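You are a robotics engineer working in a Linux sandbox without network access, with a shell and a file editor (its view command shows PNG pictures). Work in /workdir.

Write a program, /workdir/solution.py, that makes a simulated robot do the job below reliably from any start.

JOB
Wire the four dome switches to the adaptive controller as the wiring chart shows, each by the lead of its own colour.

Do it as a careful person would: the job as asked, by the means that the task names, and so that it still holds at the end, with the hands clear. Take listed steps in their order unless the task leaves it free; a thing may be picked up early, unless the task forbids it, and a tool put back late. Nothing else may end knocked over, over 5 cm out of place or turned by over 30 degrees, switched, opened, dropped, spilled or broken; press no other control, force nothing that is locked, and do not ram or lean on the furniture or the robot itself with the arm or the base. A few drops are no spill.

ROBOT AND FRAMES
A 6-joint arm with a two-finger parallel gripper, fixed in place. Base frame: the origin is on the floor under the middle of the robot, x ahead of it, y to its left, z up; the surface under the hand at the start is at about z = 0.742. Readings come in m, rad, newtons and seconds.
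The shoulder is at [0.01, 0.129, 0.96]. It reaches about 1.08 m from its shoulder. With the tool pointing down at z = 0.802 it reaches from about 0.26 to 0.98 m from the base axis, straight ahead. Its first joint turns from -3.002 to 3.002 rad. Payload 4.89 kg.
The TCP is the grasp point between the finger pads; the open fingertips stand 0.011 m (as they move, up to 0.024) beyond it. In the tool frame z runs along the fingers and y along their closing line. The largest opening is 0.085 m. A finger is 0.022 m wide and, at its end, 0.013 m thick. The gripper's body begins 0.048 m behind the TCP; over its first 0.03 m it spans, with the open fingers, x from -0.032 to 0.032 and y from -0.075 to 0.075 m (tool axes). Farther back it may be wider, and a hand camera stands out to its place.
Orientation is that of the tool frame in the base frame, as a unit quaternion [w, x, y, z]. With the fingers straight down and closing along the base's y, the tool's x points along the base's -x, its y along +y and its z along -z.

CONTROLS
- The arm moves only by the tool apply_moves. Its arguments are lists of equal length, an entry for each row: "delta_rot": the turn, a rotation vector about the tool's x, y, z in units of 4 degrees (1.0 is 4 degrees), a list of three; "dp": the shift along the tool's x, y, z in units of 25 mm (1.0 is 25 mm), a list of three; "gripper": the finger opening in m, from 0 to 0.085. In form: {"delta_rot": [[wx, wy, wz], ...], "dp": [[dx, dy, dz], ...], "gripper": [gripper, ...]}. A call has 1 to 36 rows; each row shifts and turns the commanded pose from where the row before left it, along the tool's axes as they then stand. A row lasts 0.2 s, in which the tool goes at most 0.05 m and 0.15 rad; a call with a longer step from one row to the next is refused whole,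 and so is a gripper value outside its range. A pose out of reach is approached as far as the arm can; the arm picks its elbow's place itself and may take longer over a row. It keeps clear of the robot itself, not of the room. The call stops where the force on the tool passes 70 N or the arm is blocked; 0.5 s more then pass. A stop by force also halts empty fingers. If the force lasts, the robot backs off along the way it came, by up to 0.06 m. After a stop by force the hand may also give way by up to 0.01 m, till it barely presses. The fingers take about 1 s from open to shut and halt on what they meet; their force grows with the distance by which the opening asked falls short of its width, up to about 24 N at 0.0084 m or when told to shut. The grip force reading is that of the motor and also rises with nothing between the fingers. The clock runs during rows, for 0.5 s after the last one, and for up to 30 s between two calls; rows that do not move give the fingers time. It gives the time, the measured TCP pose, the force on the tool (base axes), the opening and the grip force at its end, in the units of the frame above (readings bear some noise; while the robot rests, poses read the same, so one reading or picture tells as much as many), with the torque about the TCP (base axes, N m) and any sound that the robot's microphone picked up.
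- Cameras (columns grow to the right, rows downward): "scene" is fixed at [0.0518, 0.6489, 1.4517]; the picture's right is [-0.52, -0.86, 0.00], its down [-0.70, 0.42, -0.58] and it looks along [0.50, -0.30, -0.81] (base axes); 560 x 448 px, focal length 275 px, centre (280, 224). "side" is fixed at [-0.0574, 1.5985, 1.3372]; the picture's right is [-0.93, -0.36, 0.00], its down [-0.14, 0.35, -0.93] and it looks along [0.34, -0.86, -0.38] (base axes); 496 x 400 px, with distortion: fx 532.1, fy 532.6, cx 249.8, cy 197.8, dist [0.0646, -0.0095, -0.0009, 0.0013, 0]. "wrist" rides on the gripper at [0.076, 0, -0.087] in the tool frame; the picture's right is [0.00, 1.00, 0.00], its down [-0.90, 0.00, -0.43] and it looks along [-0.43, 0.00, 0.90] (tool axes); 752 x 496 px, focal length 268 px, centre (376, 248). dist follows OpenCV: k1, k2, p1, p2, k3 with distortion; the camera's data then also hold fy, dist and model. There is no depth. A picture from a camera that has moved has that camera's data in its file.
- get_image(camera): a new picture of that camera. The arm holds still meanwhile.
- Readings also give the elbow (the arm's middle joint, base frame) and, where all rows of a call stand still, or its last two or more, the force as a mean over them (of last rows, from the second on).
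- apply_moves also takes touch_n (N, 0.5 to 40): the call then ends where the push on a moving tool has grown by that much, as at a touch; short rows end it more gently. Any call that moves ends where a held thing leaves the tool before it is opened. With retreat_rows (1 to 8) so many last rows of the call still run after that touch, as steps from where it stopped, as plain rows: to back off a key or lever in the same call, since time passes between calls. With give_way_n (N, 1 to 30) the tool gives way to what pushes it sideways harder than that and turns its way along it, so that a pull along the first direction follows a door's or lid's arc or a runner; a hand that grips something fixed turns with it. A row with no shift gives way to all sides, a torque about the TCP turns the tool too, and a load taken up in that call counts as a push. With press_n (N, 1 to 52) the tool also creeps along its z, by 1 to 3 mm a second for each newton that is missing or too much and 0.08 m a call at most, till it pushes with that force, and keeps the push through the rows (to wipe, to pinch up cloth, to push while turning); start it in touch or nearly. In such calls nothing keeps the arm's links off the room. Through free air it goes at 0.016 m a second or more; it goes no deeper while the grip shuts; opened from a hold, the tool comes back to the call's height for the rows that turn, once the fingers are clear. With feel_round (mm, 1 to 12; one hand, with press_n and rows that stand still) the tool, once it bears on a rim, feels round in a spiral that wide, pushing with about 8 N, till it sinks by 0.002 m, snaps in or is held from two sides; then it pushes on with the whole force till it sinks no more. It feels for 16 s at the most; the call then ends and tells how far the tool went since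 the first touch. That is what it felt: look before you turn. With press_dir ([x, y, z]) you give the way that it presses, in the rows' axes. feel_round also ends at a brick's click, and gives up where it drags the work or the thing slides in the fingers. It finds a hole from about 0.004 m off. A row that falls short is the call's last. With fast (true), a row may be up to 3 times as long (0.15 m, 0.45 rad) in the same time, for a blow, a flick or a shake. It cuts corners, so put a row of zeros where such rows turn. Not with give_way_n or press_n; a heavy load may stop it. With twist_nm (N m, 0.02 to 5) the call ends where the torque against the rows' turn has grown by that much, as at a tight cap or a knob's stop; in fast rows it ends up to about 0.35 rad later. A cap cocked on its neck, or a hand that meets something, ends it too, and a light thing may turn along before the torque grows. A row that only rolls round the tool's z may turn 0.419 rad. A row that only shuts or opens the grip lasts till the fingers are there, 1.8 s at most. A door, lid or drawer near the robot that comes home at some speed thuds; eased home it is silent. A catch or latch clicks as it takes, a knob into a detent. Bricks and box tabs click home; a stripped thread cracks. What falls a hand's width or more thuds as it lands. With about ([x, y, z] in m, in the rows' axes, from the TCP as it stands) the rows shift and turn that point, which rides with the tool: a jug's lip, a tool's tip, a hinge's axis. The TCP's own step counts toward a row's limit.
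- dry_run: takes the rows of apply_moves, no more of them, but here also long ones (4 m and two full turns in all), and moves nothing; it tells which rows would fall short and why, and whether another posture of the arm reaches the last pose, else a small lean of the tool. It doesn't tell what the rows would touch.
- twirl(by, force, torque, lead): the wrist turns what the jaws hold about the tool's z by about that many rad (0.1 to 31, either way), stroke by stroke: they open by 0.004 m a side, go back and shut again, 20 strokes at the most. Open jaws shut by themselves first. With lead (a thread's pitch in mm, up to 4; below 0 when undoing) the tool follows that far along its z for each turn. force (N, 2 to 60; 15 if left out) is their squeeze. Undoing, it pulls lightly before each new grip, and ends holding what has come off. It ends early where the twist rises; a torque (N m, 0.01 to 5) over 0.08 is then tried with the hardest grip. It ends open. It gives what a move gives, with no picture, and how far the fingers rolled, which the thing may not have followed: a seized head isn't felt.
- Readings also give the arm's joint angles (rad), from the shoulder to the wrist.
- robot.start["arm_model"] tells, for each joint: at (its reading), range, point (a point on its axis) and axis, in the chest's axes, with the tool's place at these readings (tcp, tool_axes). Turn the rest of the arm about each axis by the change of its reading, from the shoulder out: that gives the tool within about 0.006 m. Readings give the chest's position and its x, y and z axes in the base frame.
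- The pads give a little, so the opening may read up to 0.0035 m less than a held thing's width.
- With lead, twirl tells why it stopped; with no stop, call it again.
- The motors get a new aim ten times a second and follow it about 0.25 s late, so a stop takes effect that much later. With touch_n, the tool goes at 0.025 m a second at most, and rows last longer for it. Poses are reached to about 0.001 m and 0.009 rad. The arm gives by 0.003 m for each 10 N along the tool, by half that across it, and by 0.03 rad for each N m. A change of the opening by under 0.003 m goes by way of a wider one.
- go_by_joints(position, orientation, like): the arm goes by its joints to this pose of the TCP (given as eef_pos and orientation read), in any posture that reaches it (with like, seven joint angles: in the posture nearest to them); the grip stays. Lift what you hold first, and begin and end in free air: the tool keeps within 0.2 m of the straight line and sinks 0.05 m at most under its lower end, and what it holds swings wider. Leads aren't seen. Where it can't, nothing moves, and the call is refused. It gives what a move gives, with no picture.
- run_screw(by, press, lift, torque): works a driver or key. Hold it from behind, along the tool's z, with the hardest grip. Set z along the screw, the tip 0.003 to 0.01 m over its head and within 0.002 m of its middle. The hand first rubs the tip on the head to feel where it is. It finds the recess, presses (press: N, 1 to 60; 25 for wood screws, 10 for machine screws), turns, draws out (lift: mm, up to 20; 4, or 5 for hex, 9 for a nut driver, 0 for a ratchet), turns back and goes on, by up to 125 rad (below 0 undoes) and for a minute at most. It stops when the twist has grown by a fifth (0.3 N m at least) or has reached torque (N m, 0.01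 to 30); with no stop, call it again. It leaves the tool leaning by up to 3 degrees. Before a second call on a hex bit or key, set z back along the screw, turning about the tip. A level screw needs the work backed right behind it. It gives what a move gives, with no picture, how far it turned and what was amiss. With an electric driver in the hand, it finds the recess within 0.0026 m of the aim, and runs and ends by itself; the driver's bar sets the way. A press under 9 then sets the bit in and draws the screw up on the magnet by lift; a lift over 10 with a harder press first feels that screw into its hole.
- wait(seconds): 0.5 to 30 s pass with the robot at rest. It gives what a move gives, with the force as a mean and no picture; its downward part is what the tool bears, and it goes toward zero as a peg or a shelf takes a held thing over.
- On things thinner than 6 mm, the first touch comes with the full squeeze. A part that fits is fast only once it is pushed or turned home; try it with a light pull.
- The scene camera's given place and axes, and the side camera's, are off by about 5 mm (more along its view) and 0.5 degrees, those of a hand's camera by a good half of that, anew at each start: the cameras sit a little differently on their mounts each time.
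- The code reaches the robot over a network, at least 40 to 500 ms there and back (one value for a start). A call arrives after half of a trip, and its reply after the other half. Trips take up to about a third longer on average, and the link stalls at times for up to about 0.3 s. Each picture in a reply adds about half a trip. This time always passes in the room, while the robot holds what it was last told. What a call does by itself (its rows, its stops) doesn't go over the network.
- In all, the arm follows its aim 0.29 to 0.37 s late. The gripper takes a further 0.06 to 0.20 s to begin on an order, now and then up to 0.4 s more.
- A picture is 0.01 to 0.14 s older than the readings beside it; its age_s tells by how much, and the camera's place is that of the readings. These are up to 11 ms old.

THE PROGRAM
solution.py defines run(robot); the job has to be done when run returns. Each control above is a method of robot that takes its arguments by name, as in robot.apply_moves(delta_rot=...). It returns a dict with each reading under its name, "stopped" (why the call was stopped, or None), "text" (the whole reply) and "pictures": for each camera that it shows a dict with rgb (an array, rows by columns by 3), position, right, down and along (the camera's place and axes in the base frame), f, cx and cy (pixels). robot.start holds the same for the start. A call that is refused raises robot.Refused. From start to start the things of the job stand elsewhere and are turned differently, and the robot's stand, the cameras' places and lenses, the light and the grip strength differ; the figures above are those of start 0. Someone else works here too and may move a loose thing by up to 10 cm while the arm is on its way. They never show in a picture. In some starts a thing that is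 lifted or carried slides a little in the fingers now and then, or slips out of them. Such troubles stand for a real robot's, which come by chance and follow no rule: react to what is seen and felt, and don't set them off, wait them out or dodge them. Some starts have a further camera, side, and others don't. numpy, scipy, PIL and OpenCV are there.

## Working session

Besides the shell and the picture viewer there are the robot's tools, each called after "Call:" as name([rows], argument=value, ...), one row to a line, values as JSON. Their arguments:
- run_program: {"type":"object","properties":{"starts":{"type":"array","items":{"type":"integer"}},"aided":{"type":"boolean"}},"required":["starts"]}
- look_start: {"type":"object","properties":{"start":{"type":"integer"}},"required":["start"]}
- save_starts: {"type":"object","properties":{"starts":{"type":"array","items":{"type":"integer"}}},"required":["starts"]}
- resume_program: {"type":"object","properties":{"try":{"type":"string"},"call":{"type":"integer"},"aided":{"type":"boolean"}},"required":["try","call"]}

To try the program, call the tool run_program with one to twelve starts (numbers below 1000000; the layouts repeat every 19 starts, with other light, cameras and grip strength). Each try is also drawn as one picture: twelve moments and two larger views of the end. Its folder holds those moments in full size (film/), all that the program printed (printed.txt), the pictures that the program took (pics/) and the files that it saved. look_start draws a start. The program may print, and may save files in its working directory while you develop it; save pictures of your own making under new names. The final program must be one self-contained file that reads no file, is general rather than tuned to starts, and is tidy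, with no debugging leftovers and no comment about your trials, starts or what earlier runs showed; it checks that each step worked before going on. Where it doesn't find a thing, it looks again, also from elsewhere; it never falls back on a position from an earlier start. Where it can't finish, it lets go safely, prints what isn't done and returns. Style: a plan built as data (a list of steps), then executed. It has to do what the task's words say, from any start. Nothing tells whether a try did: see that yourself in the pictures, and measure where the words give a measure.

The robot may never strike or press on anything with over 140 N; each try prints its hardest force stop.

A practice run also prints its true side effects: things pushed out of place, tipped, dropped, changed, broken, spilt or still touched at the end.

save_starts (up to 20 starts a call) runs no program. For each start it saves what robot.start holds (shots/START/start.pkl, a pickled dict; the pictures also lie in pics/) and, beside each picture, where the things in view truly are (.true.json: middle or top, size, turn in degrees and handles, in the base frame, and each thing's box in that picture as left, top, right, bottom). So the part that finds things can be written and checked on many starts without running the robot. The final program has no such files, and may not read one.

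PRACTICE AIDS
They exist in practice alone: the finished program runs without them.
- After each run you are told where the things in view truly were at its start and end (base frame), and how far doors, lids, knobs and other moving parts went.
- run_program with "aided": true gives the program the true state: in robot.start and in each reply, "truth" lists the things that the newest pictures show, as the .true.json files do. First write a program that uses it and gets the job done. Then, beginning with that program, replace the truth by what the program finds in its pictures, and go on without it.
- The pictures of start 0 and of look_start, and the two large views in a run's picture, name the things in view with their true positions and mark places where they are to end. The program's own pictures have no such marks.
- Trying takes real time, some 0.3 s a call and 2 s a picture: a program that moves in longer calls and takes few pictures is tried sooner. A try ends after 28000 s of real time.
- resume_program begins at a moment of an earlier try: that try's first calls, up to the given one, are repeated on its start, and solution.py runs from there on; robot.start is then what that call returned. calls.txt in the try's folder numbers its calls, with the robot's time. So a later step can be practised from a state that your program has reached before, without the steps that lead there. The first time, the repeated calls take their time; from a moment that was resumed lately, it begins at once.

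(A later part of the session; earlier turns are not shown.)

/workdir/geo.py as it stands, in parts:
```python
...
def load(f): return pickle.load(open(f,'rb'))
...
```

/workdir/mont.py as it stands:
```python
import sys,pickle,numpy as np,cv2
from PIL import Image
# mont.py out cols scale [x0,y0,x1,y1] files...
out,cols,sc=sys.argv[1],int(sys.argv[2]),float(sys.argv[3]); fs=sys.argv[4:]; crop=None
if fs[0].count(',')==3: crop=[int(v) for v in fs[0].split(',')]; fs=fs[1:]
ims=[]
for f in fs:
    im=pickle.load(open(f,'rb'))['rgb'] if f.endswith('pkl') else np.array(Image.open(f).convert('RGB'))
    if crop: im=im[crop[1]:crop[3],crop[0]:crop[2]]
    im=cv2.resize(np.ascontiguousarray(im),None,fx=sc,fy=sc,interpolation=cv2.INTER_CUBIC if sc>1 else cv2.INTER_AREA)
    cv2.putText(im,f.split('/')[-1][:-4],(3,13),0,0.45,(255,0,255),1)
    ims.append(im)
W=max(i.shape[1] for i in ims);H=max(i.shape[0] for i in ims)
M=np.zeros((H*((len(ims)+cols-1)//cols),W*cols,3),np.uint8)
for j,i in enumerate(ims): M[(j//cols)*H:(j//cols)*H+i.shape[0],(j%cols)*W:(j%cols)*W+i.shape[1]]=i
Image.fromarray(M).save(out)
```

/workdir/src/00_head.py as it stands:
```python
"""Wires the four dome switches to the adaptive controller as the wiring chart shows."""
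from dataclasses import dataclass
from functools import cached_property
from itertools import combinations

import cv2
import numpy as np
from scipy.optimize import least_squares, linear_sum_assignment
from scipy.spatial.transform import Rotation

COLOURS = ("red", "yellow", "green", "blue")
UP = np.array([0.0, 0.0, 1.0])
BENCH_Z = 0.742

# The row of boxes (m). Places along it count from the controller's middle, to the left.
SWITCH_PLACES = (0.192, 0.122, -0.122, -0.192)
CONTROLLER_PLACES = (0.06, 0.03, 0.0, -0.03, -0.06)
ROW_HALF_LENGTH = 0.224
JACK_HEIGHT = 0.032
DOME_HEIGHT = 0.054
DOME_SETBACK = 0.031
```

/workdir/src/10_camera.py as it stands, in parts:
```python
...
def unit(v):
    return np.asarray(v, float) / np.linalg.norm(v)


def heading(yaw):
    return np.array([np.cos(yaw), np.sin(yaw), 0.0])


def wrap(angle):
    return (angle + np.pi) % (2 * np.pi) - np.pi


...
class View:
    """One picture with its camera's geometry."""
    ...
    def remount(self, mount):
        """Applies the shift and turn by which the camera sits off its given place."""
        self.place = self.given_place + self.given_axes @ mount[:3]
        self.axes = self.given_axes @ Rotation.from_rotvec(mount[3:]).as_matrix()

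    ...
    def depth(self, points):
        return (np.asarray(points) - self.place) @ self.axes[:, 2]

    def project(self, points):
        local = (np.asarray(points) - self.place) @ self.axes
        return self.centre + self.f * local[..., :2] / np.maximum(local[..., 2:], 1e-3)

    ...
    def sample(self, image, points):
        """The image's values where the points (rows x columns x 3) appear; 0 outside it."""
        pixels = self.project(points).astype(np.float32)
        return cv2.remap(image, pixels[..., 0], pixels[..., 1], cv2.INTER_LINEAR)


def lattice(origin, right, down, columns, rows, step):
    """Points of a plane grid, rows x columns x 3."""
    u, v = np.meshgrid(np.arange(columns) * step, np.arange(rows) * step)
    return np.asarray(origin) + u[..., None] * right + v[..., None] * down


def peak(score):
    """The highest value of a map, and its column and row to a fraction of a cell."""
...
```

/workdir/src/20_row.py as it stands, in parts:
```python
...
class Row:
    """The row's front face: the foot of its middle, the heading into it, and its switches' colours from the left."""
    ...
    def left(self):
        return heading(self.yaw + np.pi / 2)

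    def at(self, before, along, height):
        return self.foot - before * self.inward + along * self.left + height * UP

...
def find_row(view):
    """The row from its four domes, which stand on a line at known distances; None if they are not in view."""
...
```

```bash
cd /workdir; cat > src/50_arm.py <<'EOF'


# ---------------------------------------------------------------- the arm

class Trouble(Exception):
    """A step did not work; the text says what was seen or felt."""


@dataclass
class Pose:
    """A place of the TCP. Yaw heads the side facing away from the camera; pitch and roll swing the fingers ahead and left."""
    place: np.ndarray
    yaw: float
    pitch: float = 0.0
    roll: float = 0.0

    @property
    def axes(self):
        return Rotation.from_euler("ZXY", [self.yaw, self.roll, -self.pitch]).as_matrix() @ TOOL_DOWN

    @property
    def angles(self):
        return np.array([self.yaw, self.pitch, self.roll])

    def shifted(self, by):
        return Pose(self.place + by, self.yaw, self.pitch, self.roll)

    def at_height(self, z):
        return self.shifted((z - self.place[2]) * UP)


def pose_from(place, axes, near_yaw):
    yaw, roll, pitch = Rotation.from_matrix(axes @ TOOL_DOWN).as_euler("ZXY")
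    return Pose(np.array(place, float), near_yaw + wrap(yaw - near_yaw), -pitch, roll)


def arm_bearing(point):
    """The first joint's angle with the wrist at this point, and how far out the wrist then is."""
    offset = (point - SHOULDER)[:2]
    out = np.sqrt(max(offset @ offset - WRIST_SIDE ** 2, 1e-6))
    return np.arctan2(offset[1], offset[0]) - np.arctan2(WRIST_SIDE, out), out


def in_reach(pose):
    along = pose.axes[:, 2]
    wrist = pose.place - TOOL_LENGTH * along
    bearing, out = arm_bearing(wrist)
    link = unit([-along[2], along @ heading(bearing)])
    return np.linalg.norm([out, wrist[2] - SHOULDER[2]] - WRIST_LINK * link) < ARM_REACH


def usable_yaw(yaw, point):
    """The same heading, counted so that the last joint stays within its range."""
    bearing = arm_bearing(point)[0]
    return bearing + np.clip(wrap(yaw - bearing), -2.98, 2.98)


class Arm:
    """Moves by absolute poses. The robot takes steps from its own aim, so that aim is tracked here."""

    def __init__(self, robot):
        self.robot, self.opening, self.heard = robot, 0.085, []
        self.aim = Pose(np.zeros(3), 0.0)
        self.note(robot.start)
        self.aim = self.pose

    def note(self, reply):
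        w, x, y, z = reply["orientation"]
        self.pose = pose_from(reply["eef_pos"], Rotation.from_quat([x, y, z, w]).as_matrix(), self.aim.yaw)
        self.force = np.array(reply.get("mean force") or reply["wrist_force"], float)
        self.width = reply["gripper_width"]
        self.heard += [line for line in reply["text"].splitlines() if line.startswith("heard")]

    def move(self, *poses, step=0.04, turn=0.14, opening=None, rest=1, **guards):
        """Goes through the poses on straight lines. Returns why it stopped early, or None."""
        self.opening = self.opening if opening is None else opening
        path = [self.aim]
        for goal in poses:
            last = path[-1]
            shift, swing = goal.place - last.place, goal.angles - last.angles
            count = int(max(np.linalg.norm(shift) / step, np.abs(swing).sum() / turn)) + 1
            path += [Pose(last.place + shift * k / count, *(last.angles + swing * k / count)) for k in range(1, count + 1)]
        path += [path[-1]] * rest
        for first in range(0, len(path) - 1, 36):
            part = path[first:first + 37]
            pairs = [(a.axes, b.axes, b.place - a.place) for a, b in zip(part, part[1:])]
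            reply = self.robot.apply_moves(
                delta_rot=[(Rotation.from_matrix(a.T @ b).as_rotvec() / np.radians(4)).tolist() for a, b, _ in pairs],
                dp=[(a.T @ shift / 0.025).tolist() for a, _, shift in pairs],
                gripper=[float(self.opening)] * len(pairs), **guards)
            self.note(reply)
            if reply["stopped"] or "press_n" in guards:
                self.aim = self.pose
                return reply["stopped"]
            self.aim = part[-1]
        return None

    def settle(self, goal, within=0.0005, tries=3, step=0.02):
        """Goes to a pose in free air and takes out what error the readings then show."""
        self.move(goal, step=step)
        for _ in range(tries):
            if np.linalg.norm(self.pose.place - goal.place) < within and np.abs(self.pose.angles - goal.angles).max() < 0.012:
                return
            self.aim = self.pose
            self.move(goal, step=step)

    def travel(self, goal, opening=None, step=0.04):
        """Goes to a pose by way of the height at which the hand clears everything on the bench."""
        way = [pose.at_height(TRAVEL_Z) for pose in (self.aim, goal) if pose.place[2] < TRAVEL_Z - 0.001]
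        if opening is not None and self.aim.place[2] < TRAVEL_Z - 0.001:
            self.move(way.pop(0), step=step, rest=0)
        stopped = self.move(*way, goal, step=step, opening=opening, rest=2)
        if stopped or np.linalg.norm(self.pose.place - goal.place) > 0.01:
            self.aim = self.pose
            raise Trouble(f"the hand did not get to {np.round(goal.place, 3)}")

    def grip(self, opening):
        self.move(opening=opening, rest=3)
EOF
cat >> src/00_head.py <<'EOF'

# The arm (m).
SHOULDER = np.array([0.06, 0.0, 0.96])
ARM_REACH = 0.80
WRIST_SIDE, WRIST_LINK, TOOL_LENGTH = 0.134, 0.10, 0.242
TOOL_DOWN = np.diag([-1.0, 1.0, -1.0])
TRAVEL_Z = BENCH_Z + 0.095
EOF
cat >> src/20_row.py <<'EOF'


def face_patch(view, row, middle, half_width, half_height, step):
    """An upright, square-on grey picture of a part of the front face."""
    corner = middle + half_width * row.left + half_height * UP
    columns, rows = (2 * round(half / step) + 1 for half in (half_width, half_height))
    return view.sample(view.grey, lattice(corner, -row.left, -UP, columns, rows, step))


def spot_jack(view, row, guess, ringed, radius):
    """The pixel of the jack within the radius of the guess, or None. It is a dark hole in a light ring or a light face."""
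    step, half = 0.00025, 24
    distance = np.hypot(*np.mgrid[-half:half + 1, -half:half + 1]) * step
    light = (distance > 0.0022) & (distance < (0.005 if ringed else 1.0))
    model = cv2.GaussianBlur(light.astype(np.float32), (0, 0), 0.7 * view.depth(guess) / view.f / step)
    patch = face_patch(view, row, guess, radius + half * step, radius + half * step, step)
    match, u, v = peak(cv2.matchTemplate(patch, model, cv2.TM_CCOEFF_NORMED))
    if match < 0.8:
        return None
    return view.project(guess + (radius - u * step) * row.left + (radius - v * step) * UP)


def fit_jacks(views, sightings, row):
    """The camera's mounting error, the row and its jacks' places that best explain the sightings (view, jack, pixel)."""
    def unpack(x):
        fitted = Row(row.foot + x[6:9], row.yaw + x[9], row.order)
        return x[:6], fitted, np.array([fitted.jack(place) for place in JACK_PLACES]) + x[10:].reshape(-1, 3)

    def misfit(x):
        mount, _, jacks = unpack(x)
        for view in views:
            view.remount(mount)
        seen = [(view.project(jacks[jack]) - pixel) / 0.2 for view, jack, pixel in sightings]
        return np.concatenate(seen + [x / spread])

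    spread = np.repeat([0.003, 0.005, 0.02, 0.02, 0.0007], [3, 3, 3, 1, 3 * len(JACK_PLACES)])
    result = least_squares(misfit, np.zeros(len(spread)), x_scale=spread, loss="soft_l1", f_scale=2.0)
    error = 0.2 * np.abs(misfit(result.x)[:2 * len(sightings)]).mean()
    return *unpack(result.x), error
EOF
sed -i 's/^ROW_HALF_LENGTH/JACK_PLACES = SWITCH_PLACES + CONTROLLER_PLACES\nROW_HALF_LENGTH/' src/00_head.py
cat > src/60_job.py <<'EOF'


# ---------------------------------------------------------------- the job

# Hand poses before the row: (before, along, height, yaw, pitch).
JACK_VIEWS = ((0.055, 0.0, 0.12, 0.0, 0.3), (0.03, 0.0, 0.085, 0.0, 0.85), (0.06, -0.11, 0.08, 0.7, 0.4),
              (0.07, -0.11, 0.06, -0.5, 0.6), (0.03, -0.155, 0.085, 0.0, 0.0), (0.06, 0.10, 0.08, -0.7, 0.4),
              (0.07, 0.11, 0.06, 0.5, 0.6), (0.03, 0.155, 0.085, 0.0, 0.25))
CHART_VIEWS = ((0.02, 0.0, 0.26, 0.0, 1.0), (0.02, -0.08, 0.30, 0.0, 0.9), (0.02, 0.08, 0.22, 0.0, 1.1))
LEAD_VIEWS = ((0.058, 0.02, 0.257, 0.0, -0.25), (0.06, -0.13, 0.23, 0.0, -0.2), (0.06, 0.15, 0.23, 0.0, -0.1))


class Job:
    """What is known of the bench, and the steps of the plan."""

    def __init__(self, robot):
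        self.robot, self.arm = robot, Arm(robot)
        self.mount, self.gain = np.zeros(6), 1.0
        self.row = self.jacks = None

    def look(self, camera="wrist"):
        picture = self.robot.get_image(camera=camera)["pictures"][camera]
        return View(picture, self.mount, self.gain) if camera == "wrist" else View(picture)

    def look_from(self, before, along, height, yaw, pitch):
        pose = Pose(self.row.at(before, along, height), self.row.yaw + yaw, pitch)
        while not in_reach(pose):
            pose = pose.shifted(-0.01 * heading(arm_bearing(pose.place)[0]))
        self.arm.travel(pose, opening=0.085)
        return self.look()

    def locate_row(self):
        pictures = self.robot.start["pictures"]
        self.row = find_row(View(pictures["wrist"])) or find_row(View(pictures["scene"]))
        for bearing in (0.9, 0.5, 0.0, -0.6):
            if self.row is None:
                self.arm.travel(Pose(0.6 * heading(bearing) + (BENCH_Z + 0.36) * UP, 0.0, 0.2))
                self.row = find_row(self.look()) or find_row(self.look("scene"))
        if self.row is None:
            raise Trouble("the row of switches is not in view")
        for before, height, pitch in ((0.03, 0.26, 0.1), (0.06, 0.32, 0.3), (0.02, 0.20, 0.3)):
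            view = self.look_from(before, 0.0, height, 0.0, pitch)
            bench = lattice(self.row.at(0.01, 0.2, 0.0), -self.row.left, -self.row.inward, 80, 25, 0.005)
            seen = np.median(view.sample(np.float32(view.picture["rgb"]), bench), axis=(0, 1))
            self.gain = BENCH_TINT * seen.max() / np.maximum(seen, 1.0)
            row = find_row(View(view.picture, gain=self.gain))
            if row is not None:
                self.row = row
                return
        raise Trouble("the hand camera does not show the four domes")

    def measure_jacks(self):
        views, sightings, radius = [], [], 0.012
        self.jacks = np.array([self.row.jack(place) for place in JACK_PLACES])
        for stand in JACK_VIEWS:
            views.append(self.look_from(*stand))
            for jack, place in enumerate(JACK_PLACES):
                pixel = spot_jack(views[-1], self.row, self.jacks[jack], place in CONTROLLER_PLACES, radius)
                if pixel is not None:
                    sightings.append((views[-1], jack, pixel))
            if len(sightings) >= 5:
                self.mount, self.row, self.jacks, error = fit_jacks(views, sightings, self.row)
                radius = 0.006
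        self.face_views = views
        counts = np.bincount([jack for _, jack, _ in sightings], minlength=len(JACK_PLACES))
        log("jacks", counts, round(error, 2), np.round(self.mount, 4), np.round(self.row.foot, 4), round(self.row.yaw, 4))
        if counts.min() < 2 or error > 0.6:
            raise Trouble("the jacks could not be measured")
EOF
sed -i 's/^BENCH_Z = 0.742/BENCH_Z = 0.742\nBENCH_TINT = np.array([0.81, 0.93, 1.0])/' src/00_head.py
cat > dev.py <<'EOF'


import pickle as _pk, time as _tm
_LOG = open("log.txt", "w")
def log(*a):
    print(*a, file=_LOG, flush=True)
class _Spy:
    def __init__(s, robot):
        s.r, s.start, s.Refused, s.n, s.job, s.truth = robot, robot.start, robot.Refused, 0, None, None
    def __getattr__(s, k):
        return getattr(s.r, k)
    def apply_moves(s, **kw):
        r = s.r.apply_moves(**kw); s.n += 1
        g = {k: v for k, v in kw.items() if k not in ("dp", "delta_rot", "gripper")}
        log(f"  #{s.n} t={r['clock']} rows={len(kw['dp'])} {g or ''} p={r['eef_pos']} F={r.get('mean force') or r['wrist_force']} w={r['gripper_width']}",
            (r["stopped"] or "")[:90], [l for l in r["text"].splitlines() if l.startswith("heard")] or "")
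        return r
    def get_image(s, **kw):
        r = s.r.get_image(**kw); s.n += 1; s.truth = r.get("truth")
        P = dict(r["pictures"][kw["camera"]]); j = s.job
        P.update(truth=s.truth, mount=j.mount, gain=j.gain, pose=(j.arm.pose.place, j.arm.pose.angles), width=j.arm.width,
                 row=None if j.row is None else (j.row.foot, j.row.yaw, j.row.order), tapes=getattr(j, "tapes", None))
        _pk.dump(P, open(f"p{s.n:03d}.pkl", "wb"))
        log(f"  #{s.n} picture")
        return r
_init = Job.__init__
def _spy_init(self, robot):
    spy = _Spy(robot); spy.job = self; _init(self, spy)
Job.__init__ = _spy_init
EOF
cat > try1.py <<'EOF'
def run(robot):
    j=Job(robot); j.locate_row(); j.measure_jacks()
    for s in CHART_VIEWS+LEAD_VIEWS: j.look_from(*s)
EOF
cat src/*.py dev.py try1.py > solution.py; python3 -c "import solution"
```

```text
(no output)
```

Call:
run_program(starts=[3,6,7,30], aided=true)

```text
start 3: the program ran to its end; ended at 63 s after 37 calls; force stops 0; side effects: none; picture: runs/010_start3/film.png
truly, at the start (base frame, m): green lead middle [0.349, 0.617, 0.744]; green plug middle [0.344, 0.811, 0.748], turned -84.0 degrees; green plug middle [0.353, 0.423, 0.748], turned -91.0 degrees; red lead middle [0.415, 0.631, 0.744]; red plug middle [0.415, 0.825, 0.748], turned -100.0 degrees; red plug middle [0.414, 0.437, 0.748], turned -85.0 degrees; blue lead middle [0.501, 0.654, 0.744]; blue plug middle [0.54, 0.844, 0.748], turned -114.0 degrees; blue plug middle [0.46, 0.464, 0.748], turned -87.0 degrees; yellow lead middle [0.495, 0.543, 0.745]; yellow plug middle [0.489, 0.737, 0.748], turned 12.0 degrees; yellow plug middle [0.498, 0.349, 0.748], turned -37.0 degrees; blue screwdriver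 middle [0.435, 0.29, 0.757], turned 0.0 degrees; trackball housing middle [0.445, 0.17, 0.762], turned -90.0 degrees; encoder roller middle [0.606, 0.246, 0.76], turned -90.0 degrees; brass idler roller middle [0.6, 0.195, 0.76], turned -90.0 degrees
truly, at the end (base frame, m): green lead middle [0.349, 0.617, 0.744]; green plug middle [0.344, 0.811, 0.748], turned -84.0 degrees; green plug middle [0.353, 0.423, 0.748], turned -91.0 degrees; red lead middle [0.415, 0.631, 0.744]; red plug middle [0.415, 0.825, 0.748], turned -100.0 degrees; red plug middle [0.414, 0.437, 0.748], turned -85.0 degrees; blue lead middle [0.501, 0.654, 0.744]; blue plug middle [0.54, 0.844, 0.748], turned -114.0 degrees; blue plug middle [0.46, 0.464, 0.748], turned -87.0 degrees; yellow lead middle [0.495, 0.543, 0.745]; yellow plug middle [0.489, 0.737, 0.748], turned 12.0 degrees; yellow plug middle [0.498, 0.349, 0.748], turned -37.0 degrees; green arcade button middle [0.564, 0.941, 0.759], turned 90.0 degrees; white arcade button middle [0.627, 0.941, 0.759], turned 90.0 degrees; white arcade button middle [0.564, 1.003, 0.759], turned 90.0 degrees; yellow arcade button middle [0.627, 1.003, 0.759], turned 90.0 degrees

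start 6: the program ran to its end; ended at 80 s after 37 calls; force stops 0; side effects: none; picture: runs/010_start6/film.png
truly, at the start (base frame, m): green lead middle [0.321, 0.508, 0.744]; green plug middle [0.312, 0.702, 0.748], turned -83.0 degrees; green plug middle [0.329, 0.315, 0.748], turned -90.0 degrees; red lead middle [0.425, 0.655, 0.744]; red plug middle [0.426, 0.849, 0.748], turned -101.0 degrees; red plug middle [0.423, 0.461, 0.748], turned -86.0 degrees; blue lead middle [0.495, 0.611, 0.744]; blue plug middle [0.49, 0.805, 0.748], turned -104.0 degrees; blue plug middle [0.498, 0.418, 0.748], turned -75.0 degrees; yellow lead middle [0.453, 0.492, 0.744]; yellow plug middle [0.494, 0.682, 0.748], turned -103.0 degrees; yellow plug middle [0.411, 0.303, 0.748], turned -68.0 degrees; blue screwdriver middle [0.385, 0.24, 0.757], turned 0.0 degrees; encoder roller middle [0.556, 0.248, 0.76], turned -90.0 degrees
truly, at the end (base frame, m): green lead middle [0.321, 0.508, 0.744]; green plug middle [0.312, 0.702, 0.748], turned -83.0 degrees; green plug middle [0.329, 0.315, 0.748], turned -90.0 degrees; red lead middle [0.425, 0.655, 0.744]; red plug middle [0.426, 0.849, 0.748], turned -101.0 degrees; red plug middle [0.423, 0.461, 0.748], turned -86.0 degrees; blue lead middle [0.495, 0.611, 0.744]; blue plug middle [0.49, 0.805, 0.748], turned -104.0 degrees; blue plug middle [0.498, 0.418, 0.748], turned -75.0 degrees; yellow lead middle [0.453, 0.492, 0.744]; yellow plug middle [0.494, 0.682, 0.748], turned -103.0 degrees; yellow plug middle [0.411, 0.303, 0.748], turned -68.0 degrees; green arcade button middle [0.514, 0.891, 0.759], turned 90.0 degrees; white arcade button middle [0.577, 0.891, 0.759], turned 90.0 degrees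; white arcade button middle [0.514, 0.953, 0.759], turned 90.0 degrees; wiring chart middle [0.747, 0.632, 0.875], turned -99.0 degrees

start 7: the program ran to its end; ended at 70 s after 37 calls; force stops 0; side effects: none; picture: runs/010_start7/film.png
truly, at the start (base frame, m): green lead middle [0.39, 0.503, 0.744]; green plug middle [0.383, 0.697, 0.748], turned -84.0 degrees; green plug middle [0.397, 0.309, 0.748], turned -91.0 degrees; red lead middle [0.535, 0.656, 0.744]; red plug middle [0.498, 0.846, 0.748], turned -84.0 degrees; red plug middle [0.573, 0.466, 0.748], turned -72.0 degrees; blue lead middle [0.523, 0.492, 0.747]; blue plug middle [0.557, 0.684, 0.748], turned -118.0 degrees; blue plug middle [0.517, 0.298, 0.748], turned 156.0 degrees; yellow lead middle [0.517, 0.564, 0.745]; yellow plug middle [0.529, 0.756, 0.748], turned -99.0 degrees; yellow plug middle [0.517, 0.37, 0.748], turned 43.0 degrees; trackball housing middle [0.495, 0.12, 0.762], turned -90.0 degrees; cross screw middle [0.622, 0.099, 0.758], turned 90.0 degrees; brass idler roller middle [0.65, 0.145, 0.76], turned -90.0 degrees; cross screw middle [0.622, 0.057, 0.758], turned 90.0 degrees
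truly, at the end (base frame, m): green lead middle [0.39, 0.503, 0.744]; green plug middle [0.383, 0.697, 0.748], turned -84.0 degrees; green plug middle [0.397, 0.309, 0.748], turned -91.0 degrees; red lead middle [0.535, 0.656, 0.744]; red plug middle [0.498, 0.846, 0.748], turned -84.0 degrees; red plug middle [0.573, 0.466, 0.748], turned -72.0 degrees; blue lead middle [0.523, 0.492, 0.747]; blue plug middle [0.557, 0.684, 0.748], turned -118.0 degrees; blue plug middle [0.517, 0.298, 0.748], turned 156.0 degrees; yellow lead middle [0.517, 0.564, 0.745]; yellow plug middle [0.529, 0.756, 0.748], turned -99.0 degrees; yellow plug middle [0.517, 0.37, 0.748], turned 43.0 degrees; green arcade button middle [0.614, 0.891, 0.759], turned 90.0 degrees; white arcade button middle [0.677, 0.891, 0.759], turned 90.0 degrees; white arcade button middle [0.614, 0.953, 0.759], turned 90.0 degrees; wiring chart middle [0.848, 0.638, 0.875], turned -82.0 degrees

start 30: the program ran to its end; ended at 67 s after 37 calls; force stops 0; side effects: none; picture: runs/010_start30/film.png
truly, at the start (base frame, m): green lead middle [0.249, 0.541, 0.744]; green plug middle [0.264, 0.733, 0.748], turned -89.0 degrees; green plug middle [0.239, 0.348, 0.748], turned -108.0 degrees; red lead middle [0.273, 0.628, 0.745]; red plug middle [0.308, 0.819, 0.748], turned -163.0 degrees; red plug middle [0.236, 0.438, 0.748], turned -99.0 degrees; blue lead middle [0.416, 0.66, 0.744]; blue plug middle [0.391, 0.852, 0.748], turned -96.0 degrees; blue plug middle [0.441, 0.468, 0.748], turned -70.0 degrees; yellow lead middle [0.414, 0.503, 0.745]; yellow plug middle [0.423, 0.696, 0.748], turned -88.0 degrees; yellow plug middle [0.419, 0.308, 0.748], turned 92.0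 degrees
truly, at the end (base frame, m): green lead middle [0.249, 0.541, 0.744]; green plug middle [0.264, 0.733, 0.748], turned -89.0 degrees; green plug middle [0.239, 0.348, 0.748], turned -108.0 degrees; red lead middle [0.273, 0.628, 0.745]; red plug middle [0.308, 0.819, 0.748], turned -163.0 degrees; red plug middle [0.236, 0.438, 0.748], turned -99.0 degrees; blue lead middle [0.416, 0.66, 0.744]; blue plug middle [0.391, 0.852, 0.748], turned -96.0 degrees; blue plug middle [0.441, 0.468, 0.748], turned -70.0 degrees; yellow lead middle [0.414, 0.503, 0.745]; yellow plug middle [0.423, 0.696, 0.748], turned -88.0 degrees; yellow plug middle [0.419, 0.308, 0.748], turned 92.0 degrees; green arcade button middle [0.464, 0.891, 0.759], turned 90.0 degrees; white arcade button middle [0.527, 0.891, 0.759], turned 90.0 degrees; white arcade button middle [0.464, 0.953, 0.759], turned 90.0 degrees; yellow arcade button middle [0.527, 0.953, 0.759], turned 90.0 degrees
```

```bash
cd /workdir; for r in $(ls -d runs/* | tail -4); do echo $r; grep jacks $r/log.txt; tail -3 $r/printed.txt; done; ls $r
```

```text
runs/010_start3
jacks [5 5 5 5 7 8 8 8 7] 0.17 [ 0.0008  0.0003 -0.0056 -0.0044 -0.0056  0.0009] [0.5746 0.6256 0.7421] 0.0003
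runs/010_start30
jacks [5 5 5 5 7 8 8 8 7] 0.12 [-0.0008  0.0018  0.0023  0.0025  0.0039 -0.0046] [0.4735 0.5757 0.7421] -0.0008
runs/010_start6
jacks [5 5 5 5 6 8 8 8 7] 0.08 [ 0.0036  0.0025 -0.0051 -0.0012  0.002  -0.0017] [0.5237 0.5748 0.7418] -0.0003
runs/010_start7
jacks [5 5 5 5 7 8 8 8 7] 0.15 [-0.0012  0.0017  0.0006 -0.0032  0.0038  0.0049] [0.6229 0.5752 0.7421] 0.0022
calls.txt
film
film.png
log.txt
p002.pkl
p004.pkl
p006.pkl
p009.pkl
p012.pkl
p015.pkl
p018.pkl
p021.pkl
p024.pkl
p027.pkl
p029.pkl
p031.pkl
p033.pkl
p035.pkl
p037.pkl
pics
printed.txt
solution.py
```

```bash
cd /workdir; python3 mont.py v/m.png 3 0.8 runs/010_start3/p027.pkl runs/010_start6/p029.pkl runs/010_start30/p031.pkl runs/010_start3/p006.pkl runs/010_start7/p006.pkl runs/010_start6/p004.pkl runs/010_start3/p033.pkl runs/010_start6/p033.pkl runs/010_start7/p033.pkl; grep -c . runs/010_start3/log.txt; head -12 runs/010_start3/log.txt
```

```text
38
  #1 t=8.5 rows=12  p=[0.5432, 0.6254, 1.0031] F=[0.11, 0.81, 0.35] w=0.0853  
  #2 picture
  #3 t=12.9 rows=6  p=[0.5189, 0.6285, 0.8616] F=[-0.21, 0.01, -0.32] w=0.0853  
  #4 picture
  #5 t=15.5 rows=7  p=[0.5482, 0.625, 0.8234] F=[-0.11, -0.03, -0.06] w=0.0853  
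  #6 picture
  #7 t=16.9 rows=1  p=[0.5472, 0.6253, 0.8376] F=[0.0, -0.1, 0.7] w=0.0853  
  #8 t=20.1 rows=12  p=[0.5132, 0.5144, 0.8226] F=[0.06, -0.15, 0.14] w=0.0853  
  #9 picture
  #10 t=21.7 rows=1  p=[0.5134, 0.5152, 0.8374] F=[-0.1, 0.3, 0.3] w=0.0853  
  #11 t=25.2 rows=14  p=[0.5038, 0.5147, 0.8017] F=[0.42, 0.27, -0.39] w=0.0853  
  #12 picture
```

View /workdir/v/m.png

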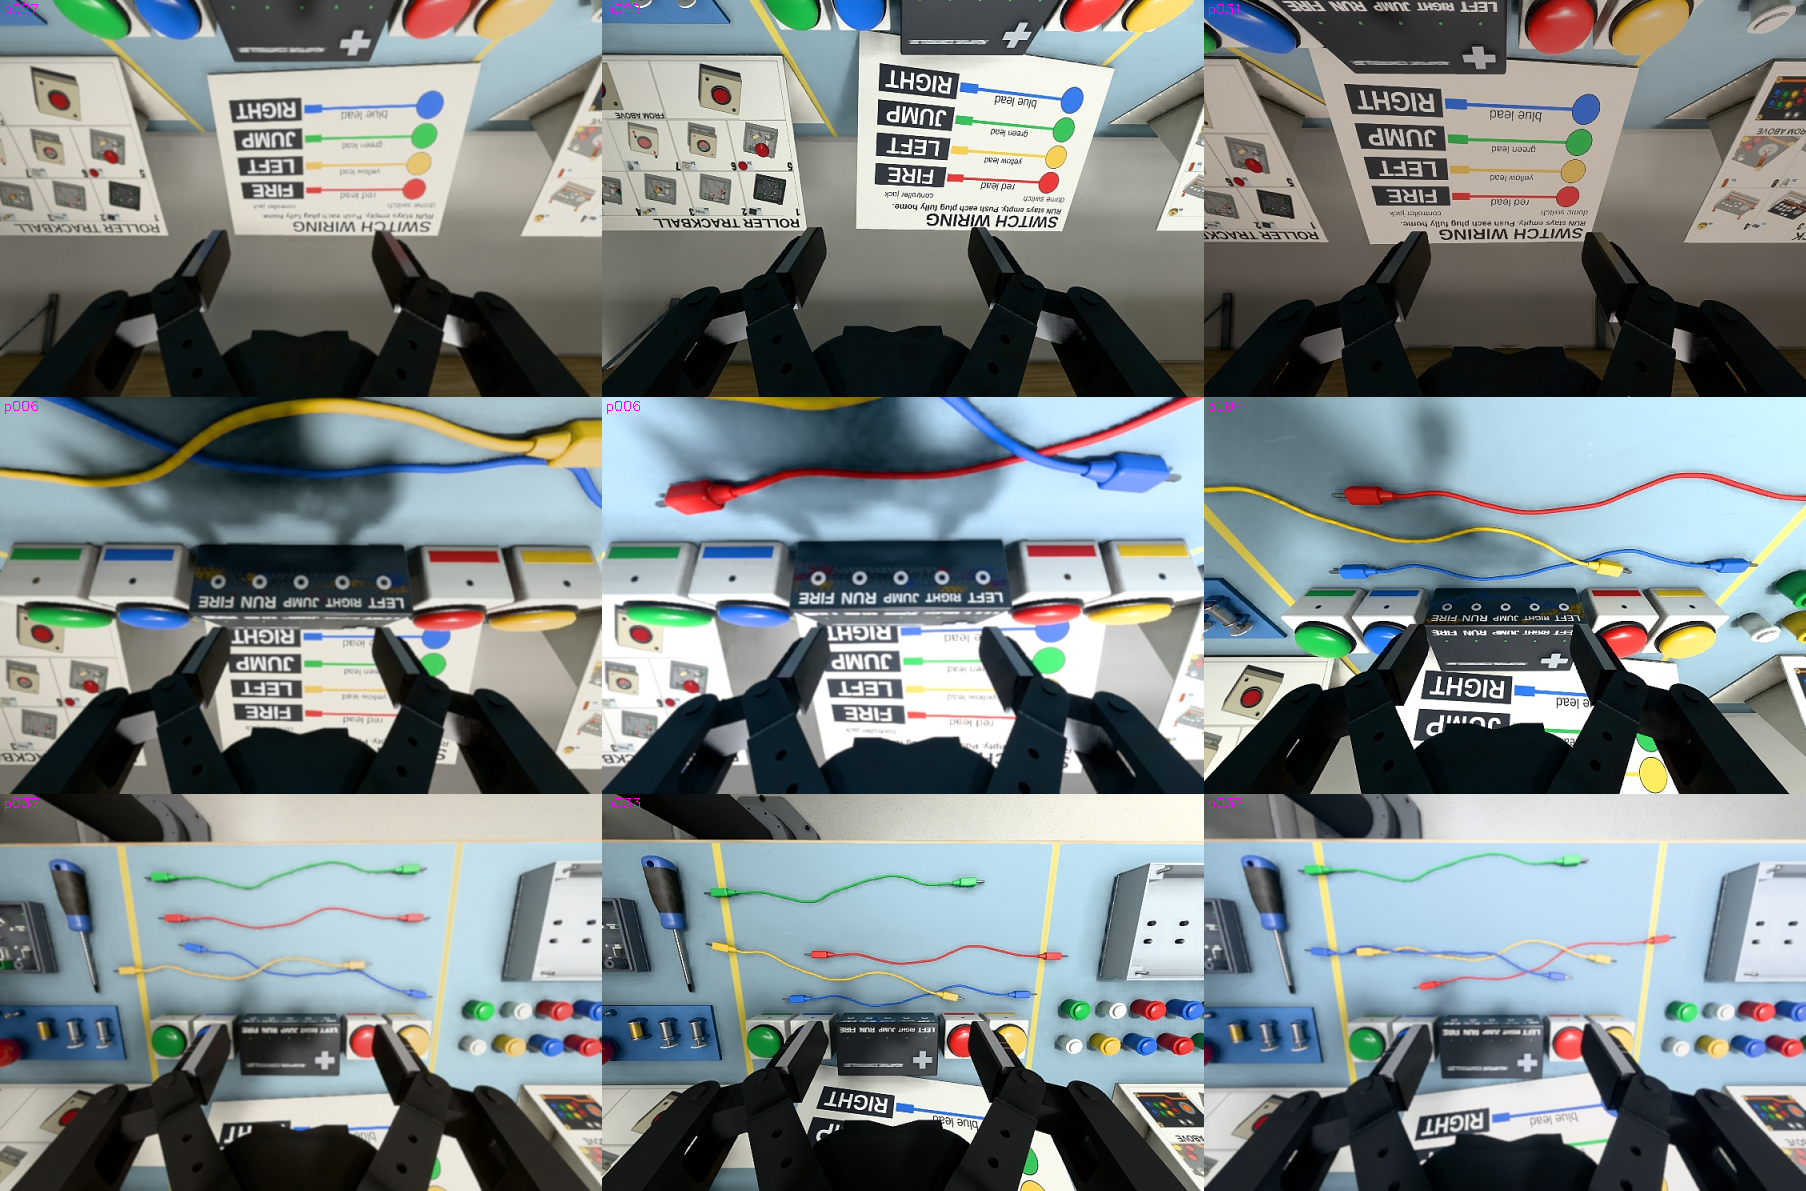

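```bash
cd /workdir; cat > src/25_chart.py <<'EOF'


# ---------------------------------------------------------------- the wiring chart

def word_shape(patch):
    """The light lettering on a dark patch, cut out and brought to one size and contrast."""
    dark, light = np.percentile(patch, [15, 97])
    ink = np.clip((patch - dark) / max(light - dark, 1.0), 0, 1).astype(np.float32)
    rows = np.flatnonzero((ink > 0.5).mean(axis=1) > 0.12)
    columns = np.flatnonzero((ink > 0.5).mean(axis=0) > 0.08)
    if len(rows) < 5 or len(columns) < 20:
        return np.zeros(72 * 20)
    word = cv2.resize(ink[rows[0]:rows[-1] + 1, columns[0]:columns[-1] + 1], (72, 20), interpolation=cv2.INTER_AREA)
    word = cv2.GaussianBlur(word, (0, 0), 1.2) - cv2.GaussianBlur(word, (0, 0), 6.0)
    return unit(word.ravel() - word.mean() + 1e-9)


def jack_labels(view, row):
    """The shapes of the words over the controller's jacks."""
    white = view.rgb.min(axis=2)
    corners = [row.at(0.0, place + 0.0146, LABEL_HEIGHT + 0.006) for place in CONTROLLER_PLACES]
    return np.array([word_shape(view.sample(white, lattice(c, -row.left, -UP, 147, 61, 0.0002))) for c in corners])


def chart_words(view, row):
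    """For each colour, the shape of the word on the dark plate that its line on the chart ends at."""
    slope = unit(0.6 * row.inward + 0.8 * UP)
    points = lattice(row.at(-0.15, 0.4, 0.0) + 0.36 * slope, -row.left, -slope, 800, 400, 0.001)
    grey = view.sample(view.grey, points)
    colours = {colour: view.sample(view.colours[colour], points) for colour in COLOURS}
    paper = cv2.morphologyEx(grey, cv2.MORPH_CLOSE, np.ones((61, 61), np.uint8))
    outlines, _ = cv2.findContours((grey < 0.62 * paper).astype(np.uint8), cv2.RETR_LIST, cv2.CHAIN_APPROX_NONE)
    size, words = np.float32([[0, 0], [220, 0], [220, 80], [0, 80]]), {}
    for outline in outlines:
        solid = cv2.drawContours(np.zeros(grey.shape, np.uint8), [outline], 0, 1, cv2.FILLED)
        if not 1500 < cv2.countNonZero(solid) < 9000:
            continue
        solid = cv2.morphologyEx(solid, cv2.MORPH_OPEN, np.ones((21, 5), np.uint8))
        cells = np.argwhere(solid)[:, ::-1]
        if len(cells) < 1500:
            continue
        corners = np.float32([cells[np.argmax(cells @ way)] for way in ((-1, -1), (1, -1), (1, 1), (-1, 1))])
        width, height = np.linalg.norm(corners[[1, 3]] - corners[0], axis=1)
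        if not 1.8 * height < width < 4.2 * height or cv2.contourArea(corners) < 0.85 * len(cells):
            continue
        u, v = np.int32((corners[0] + corners[3]) / 2)
        strength = {colour: image[v - 4:v + 5, max(u - 22, 0):max(u - 5, 1)].mean() for colour, image in colours.items()}
        colour = max(strength, key=strength.get)
        if strength[colour] > 0.25:
            plate = cv2.warpPerspective(grey, cv2.getPerspectiveTransform(corners, size), (220, 80))
            words[colour] = word_shape(plate[8:-8, 6:-6])
    return words


def match_words(words, labels):
    """The controller's jack (counted from the left) for each colour, or None if the match is in doubt."""
    if len(words) < len(COLOURS):
        return None
    likeness = np.array([labels @ words[colour] for colour in COLOURS])
    _, jacks = linear_sum_assignment(likeness, maximize=True)
    ranked = np.sort(likeness, axis=1)
    log("chart", jacks, np.round(ranked[:, -1], 2), np.round(ranked[:, -2], 2))
    if (likeness[range(len(COLOURS)), jacks] < np.maximum(ranked[:, -2] + 0.1, 0.45)).any():
        return None
    return dict(zip(COLOURS, jacks.tolist()))
EOF
sed -i 's/^DOME_HEIGHT/LABEL_HEIGHT = 0.0465\nDOME_HEIGHT/' src/00_head.py
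cat > off.py <<'EOF'
import pickle,glob,re,sys
exec(''.join(open(f).read() for f in sorted(glob.glob('src/*.py'))))
from PIL import Image
log=print
def get(run,n):
    P=pickle.load(open(f'runs/{run}/p{n:03d}.pkl','rb')); v=View(P,P['mount'],P['gain']); v.P=P
    v.row=Row(*P['row']) if P['row'] else None
    return v
def pics(run): return sorted(int(f[-7:-4]) for f in glob.glob(f'runs/{run}/p[0-9]*.pkl'))
EOF
python3 - <<'EOF'
exec(open('off.py').read())
for run in ['010_start3','010_start6','010_start7','010_start30']:
    last=get(run,27); v=get(run,6); v.remount(last.P['mount']); L=jack_labels(v,last.row)
    for n in (27,29,31):
        w=chart_words(get(run,n),last.row); print(run,n,len(w),end=' '); match_words(w,L)
EOF
```

```text
010_start3 27 4 chart [4 0 2 1] [0.96 0.94 0.94 0.9 ] [0.14 0.14 0.03 0.27]
010_start3 29 4 chart [4 0 2 1] [0.96 0.95 0.92 0.9 ] [0.14 0.13 0.02 0.26]
010_start3 31 4 chart [4 0 2 1] [0.97 0.97 0.94 0.89] [0.11 0.21 0.02 0.28]
010_start6 27 4 chart [4 0 2 1] [0.97 0.91 0.97 0.93] [0.14 0.13 0.   0.29]
010_start6 29 4 chart [4 0 2 1] [0.98 0.97 0.92 0.95] [ 0.17  0.17 -0.01  0.27]
010_start6 31 4 chart [4 0 2 1] [0.95 0.93 0.96 0.91] [ 0.12  0.14 -0.    0.31]
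010_start7 27 4 chart [4 0 2 1] [0.97 0.96 0.95 0.89] [0.13 0.16 0.   0.22]
010_start7 29 4 chart [4 0 2 1] [0.97 0.95 0.92 0.87] [ 0.1   0.11 -0.    0.23]
010_start7 31 4 chart [4 0 2 1] [0.96 0.96 0.91 0.85] [0.11 0.12 0.   0.26]
010_start30 27 4 chart [4 0 2 3] [0.97 0.98 0.97 0.24] [0.21 0.03 0.05 0.24]
010_start30 29 4 chart [4 0 2 3] [0.98 0.98 0.97 0.25] [0.19 0.03 0.05 0.24]
010_start30 31 4 chart [4 0 2 1] [0.97 0.96 0.97 0.24] [0.17 0.04 0.05 0.23]
```

```bash
cd /workdir; python3 - <<'EOF'
exec(open('off.py').read())
rows=[]
for run in ['010_start3','010_start6','010_start7','010_start30']:
    last=get(run,27); v=get(run,6); v.remount(last.P['mount']); row=last.row
    rows.append(np.hstack([v.sample(v.rgb, lattice(row.at(0.0, place + 0.0146, LABEL_HEIGHT + 0.006), -row.left, -UP, 147, 61, 0.0002)) for place in CONTROLLER_PLACES]))
Image.fromarray(np.vstack(rows).clip(0,255).astype(np.uint8)).save('v/m.png')
EOF
```

```text
(no output)
```

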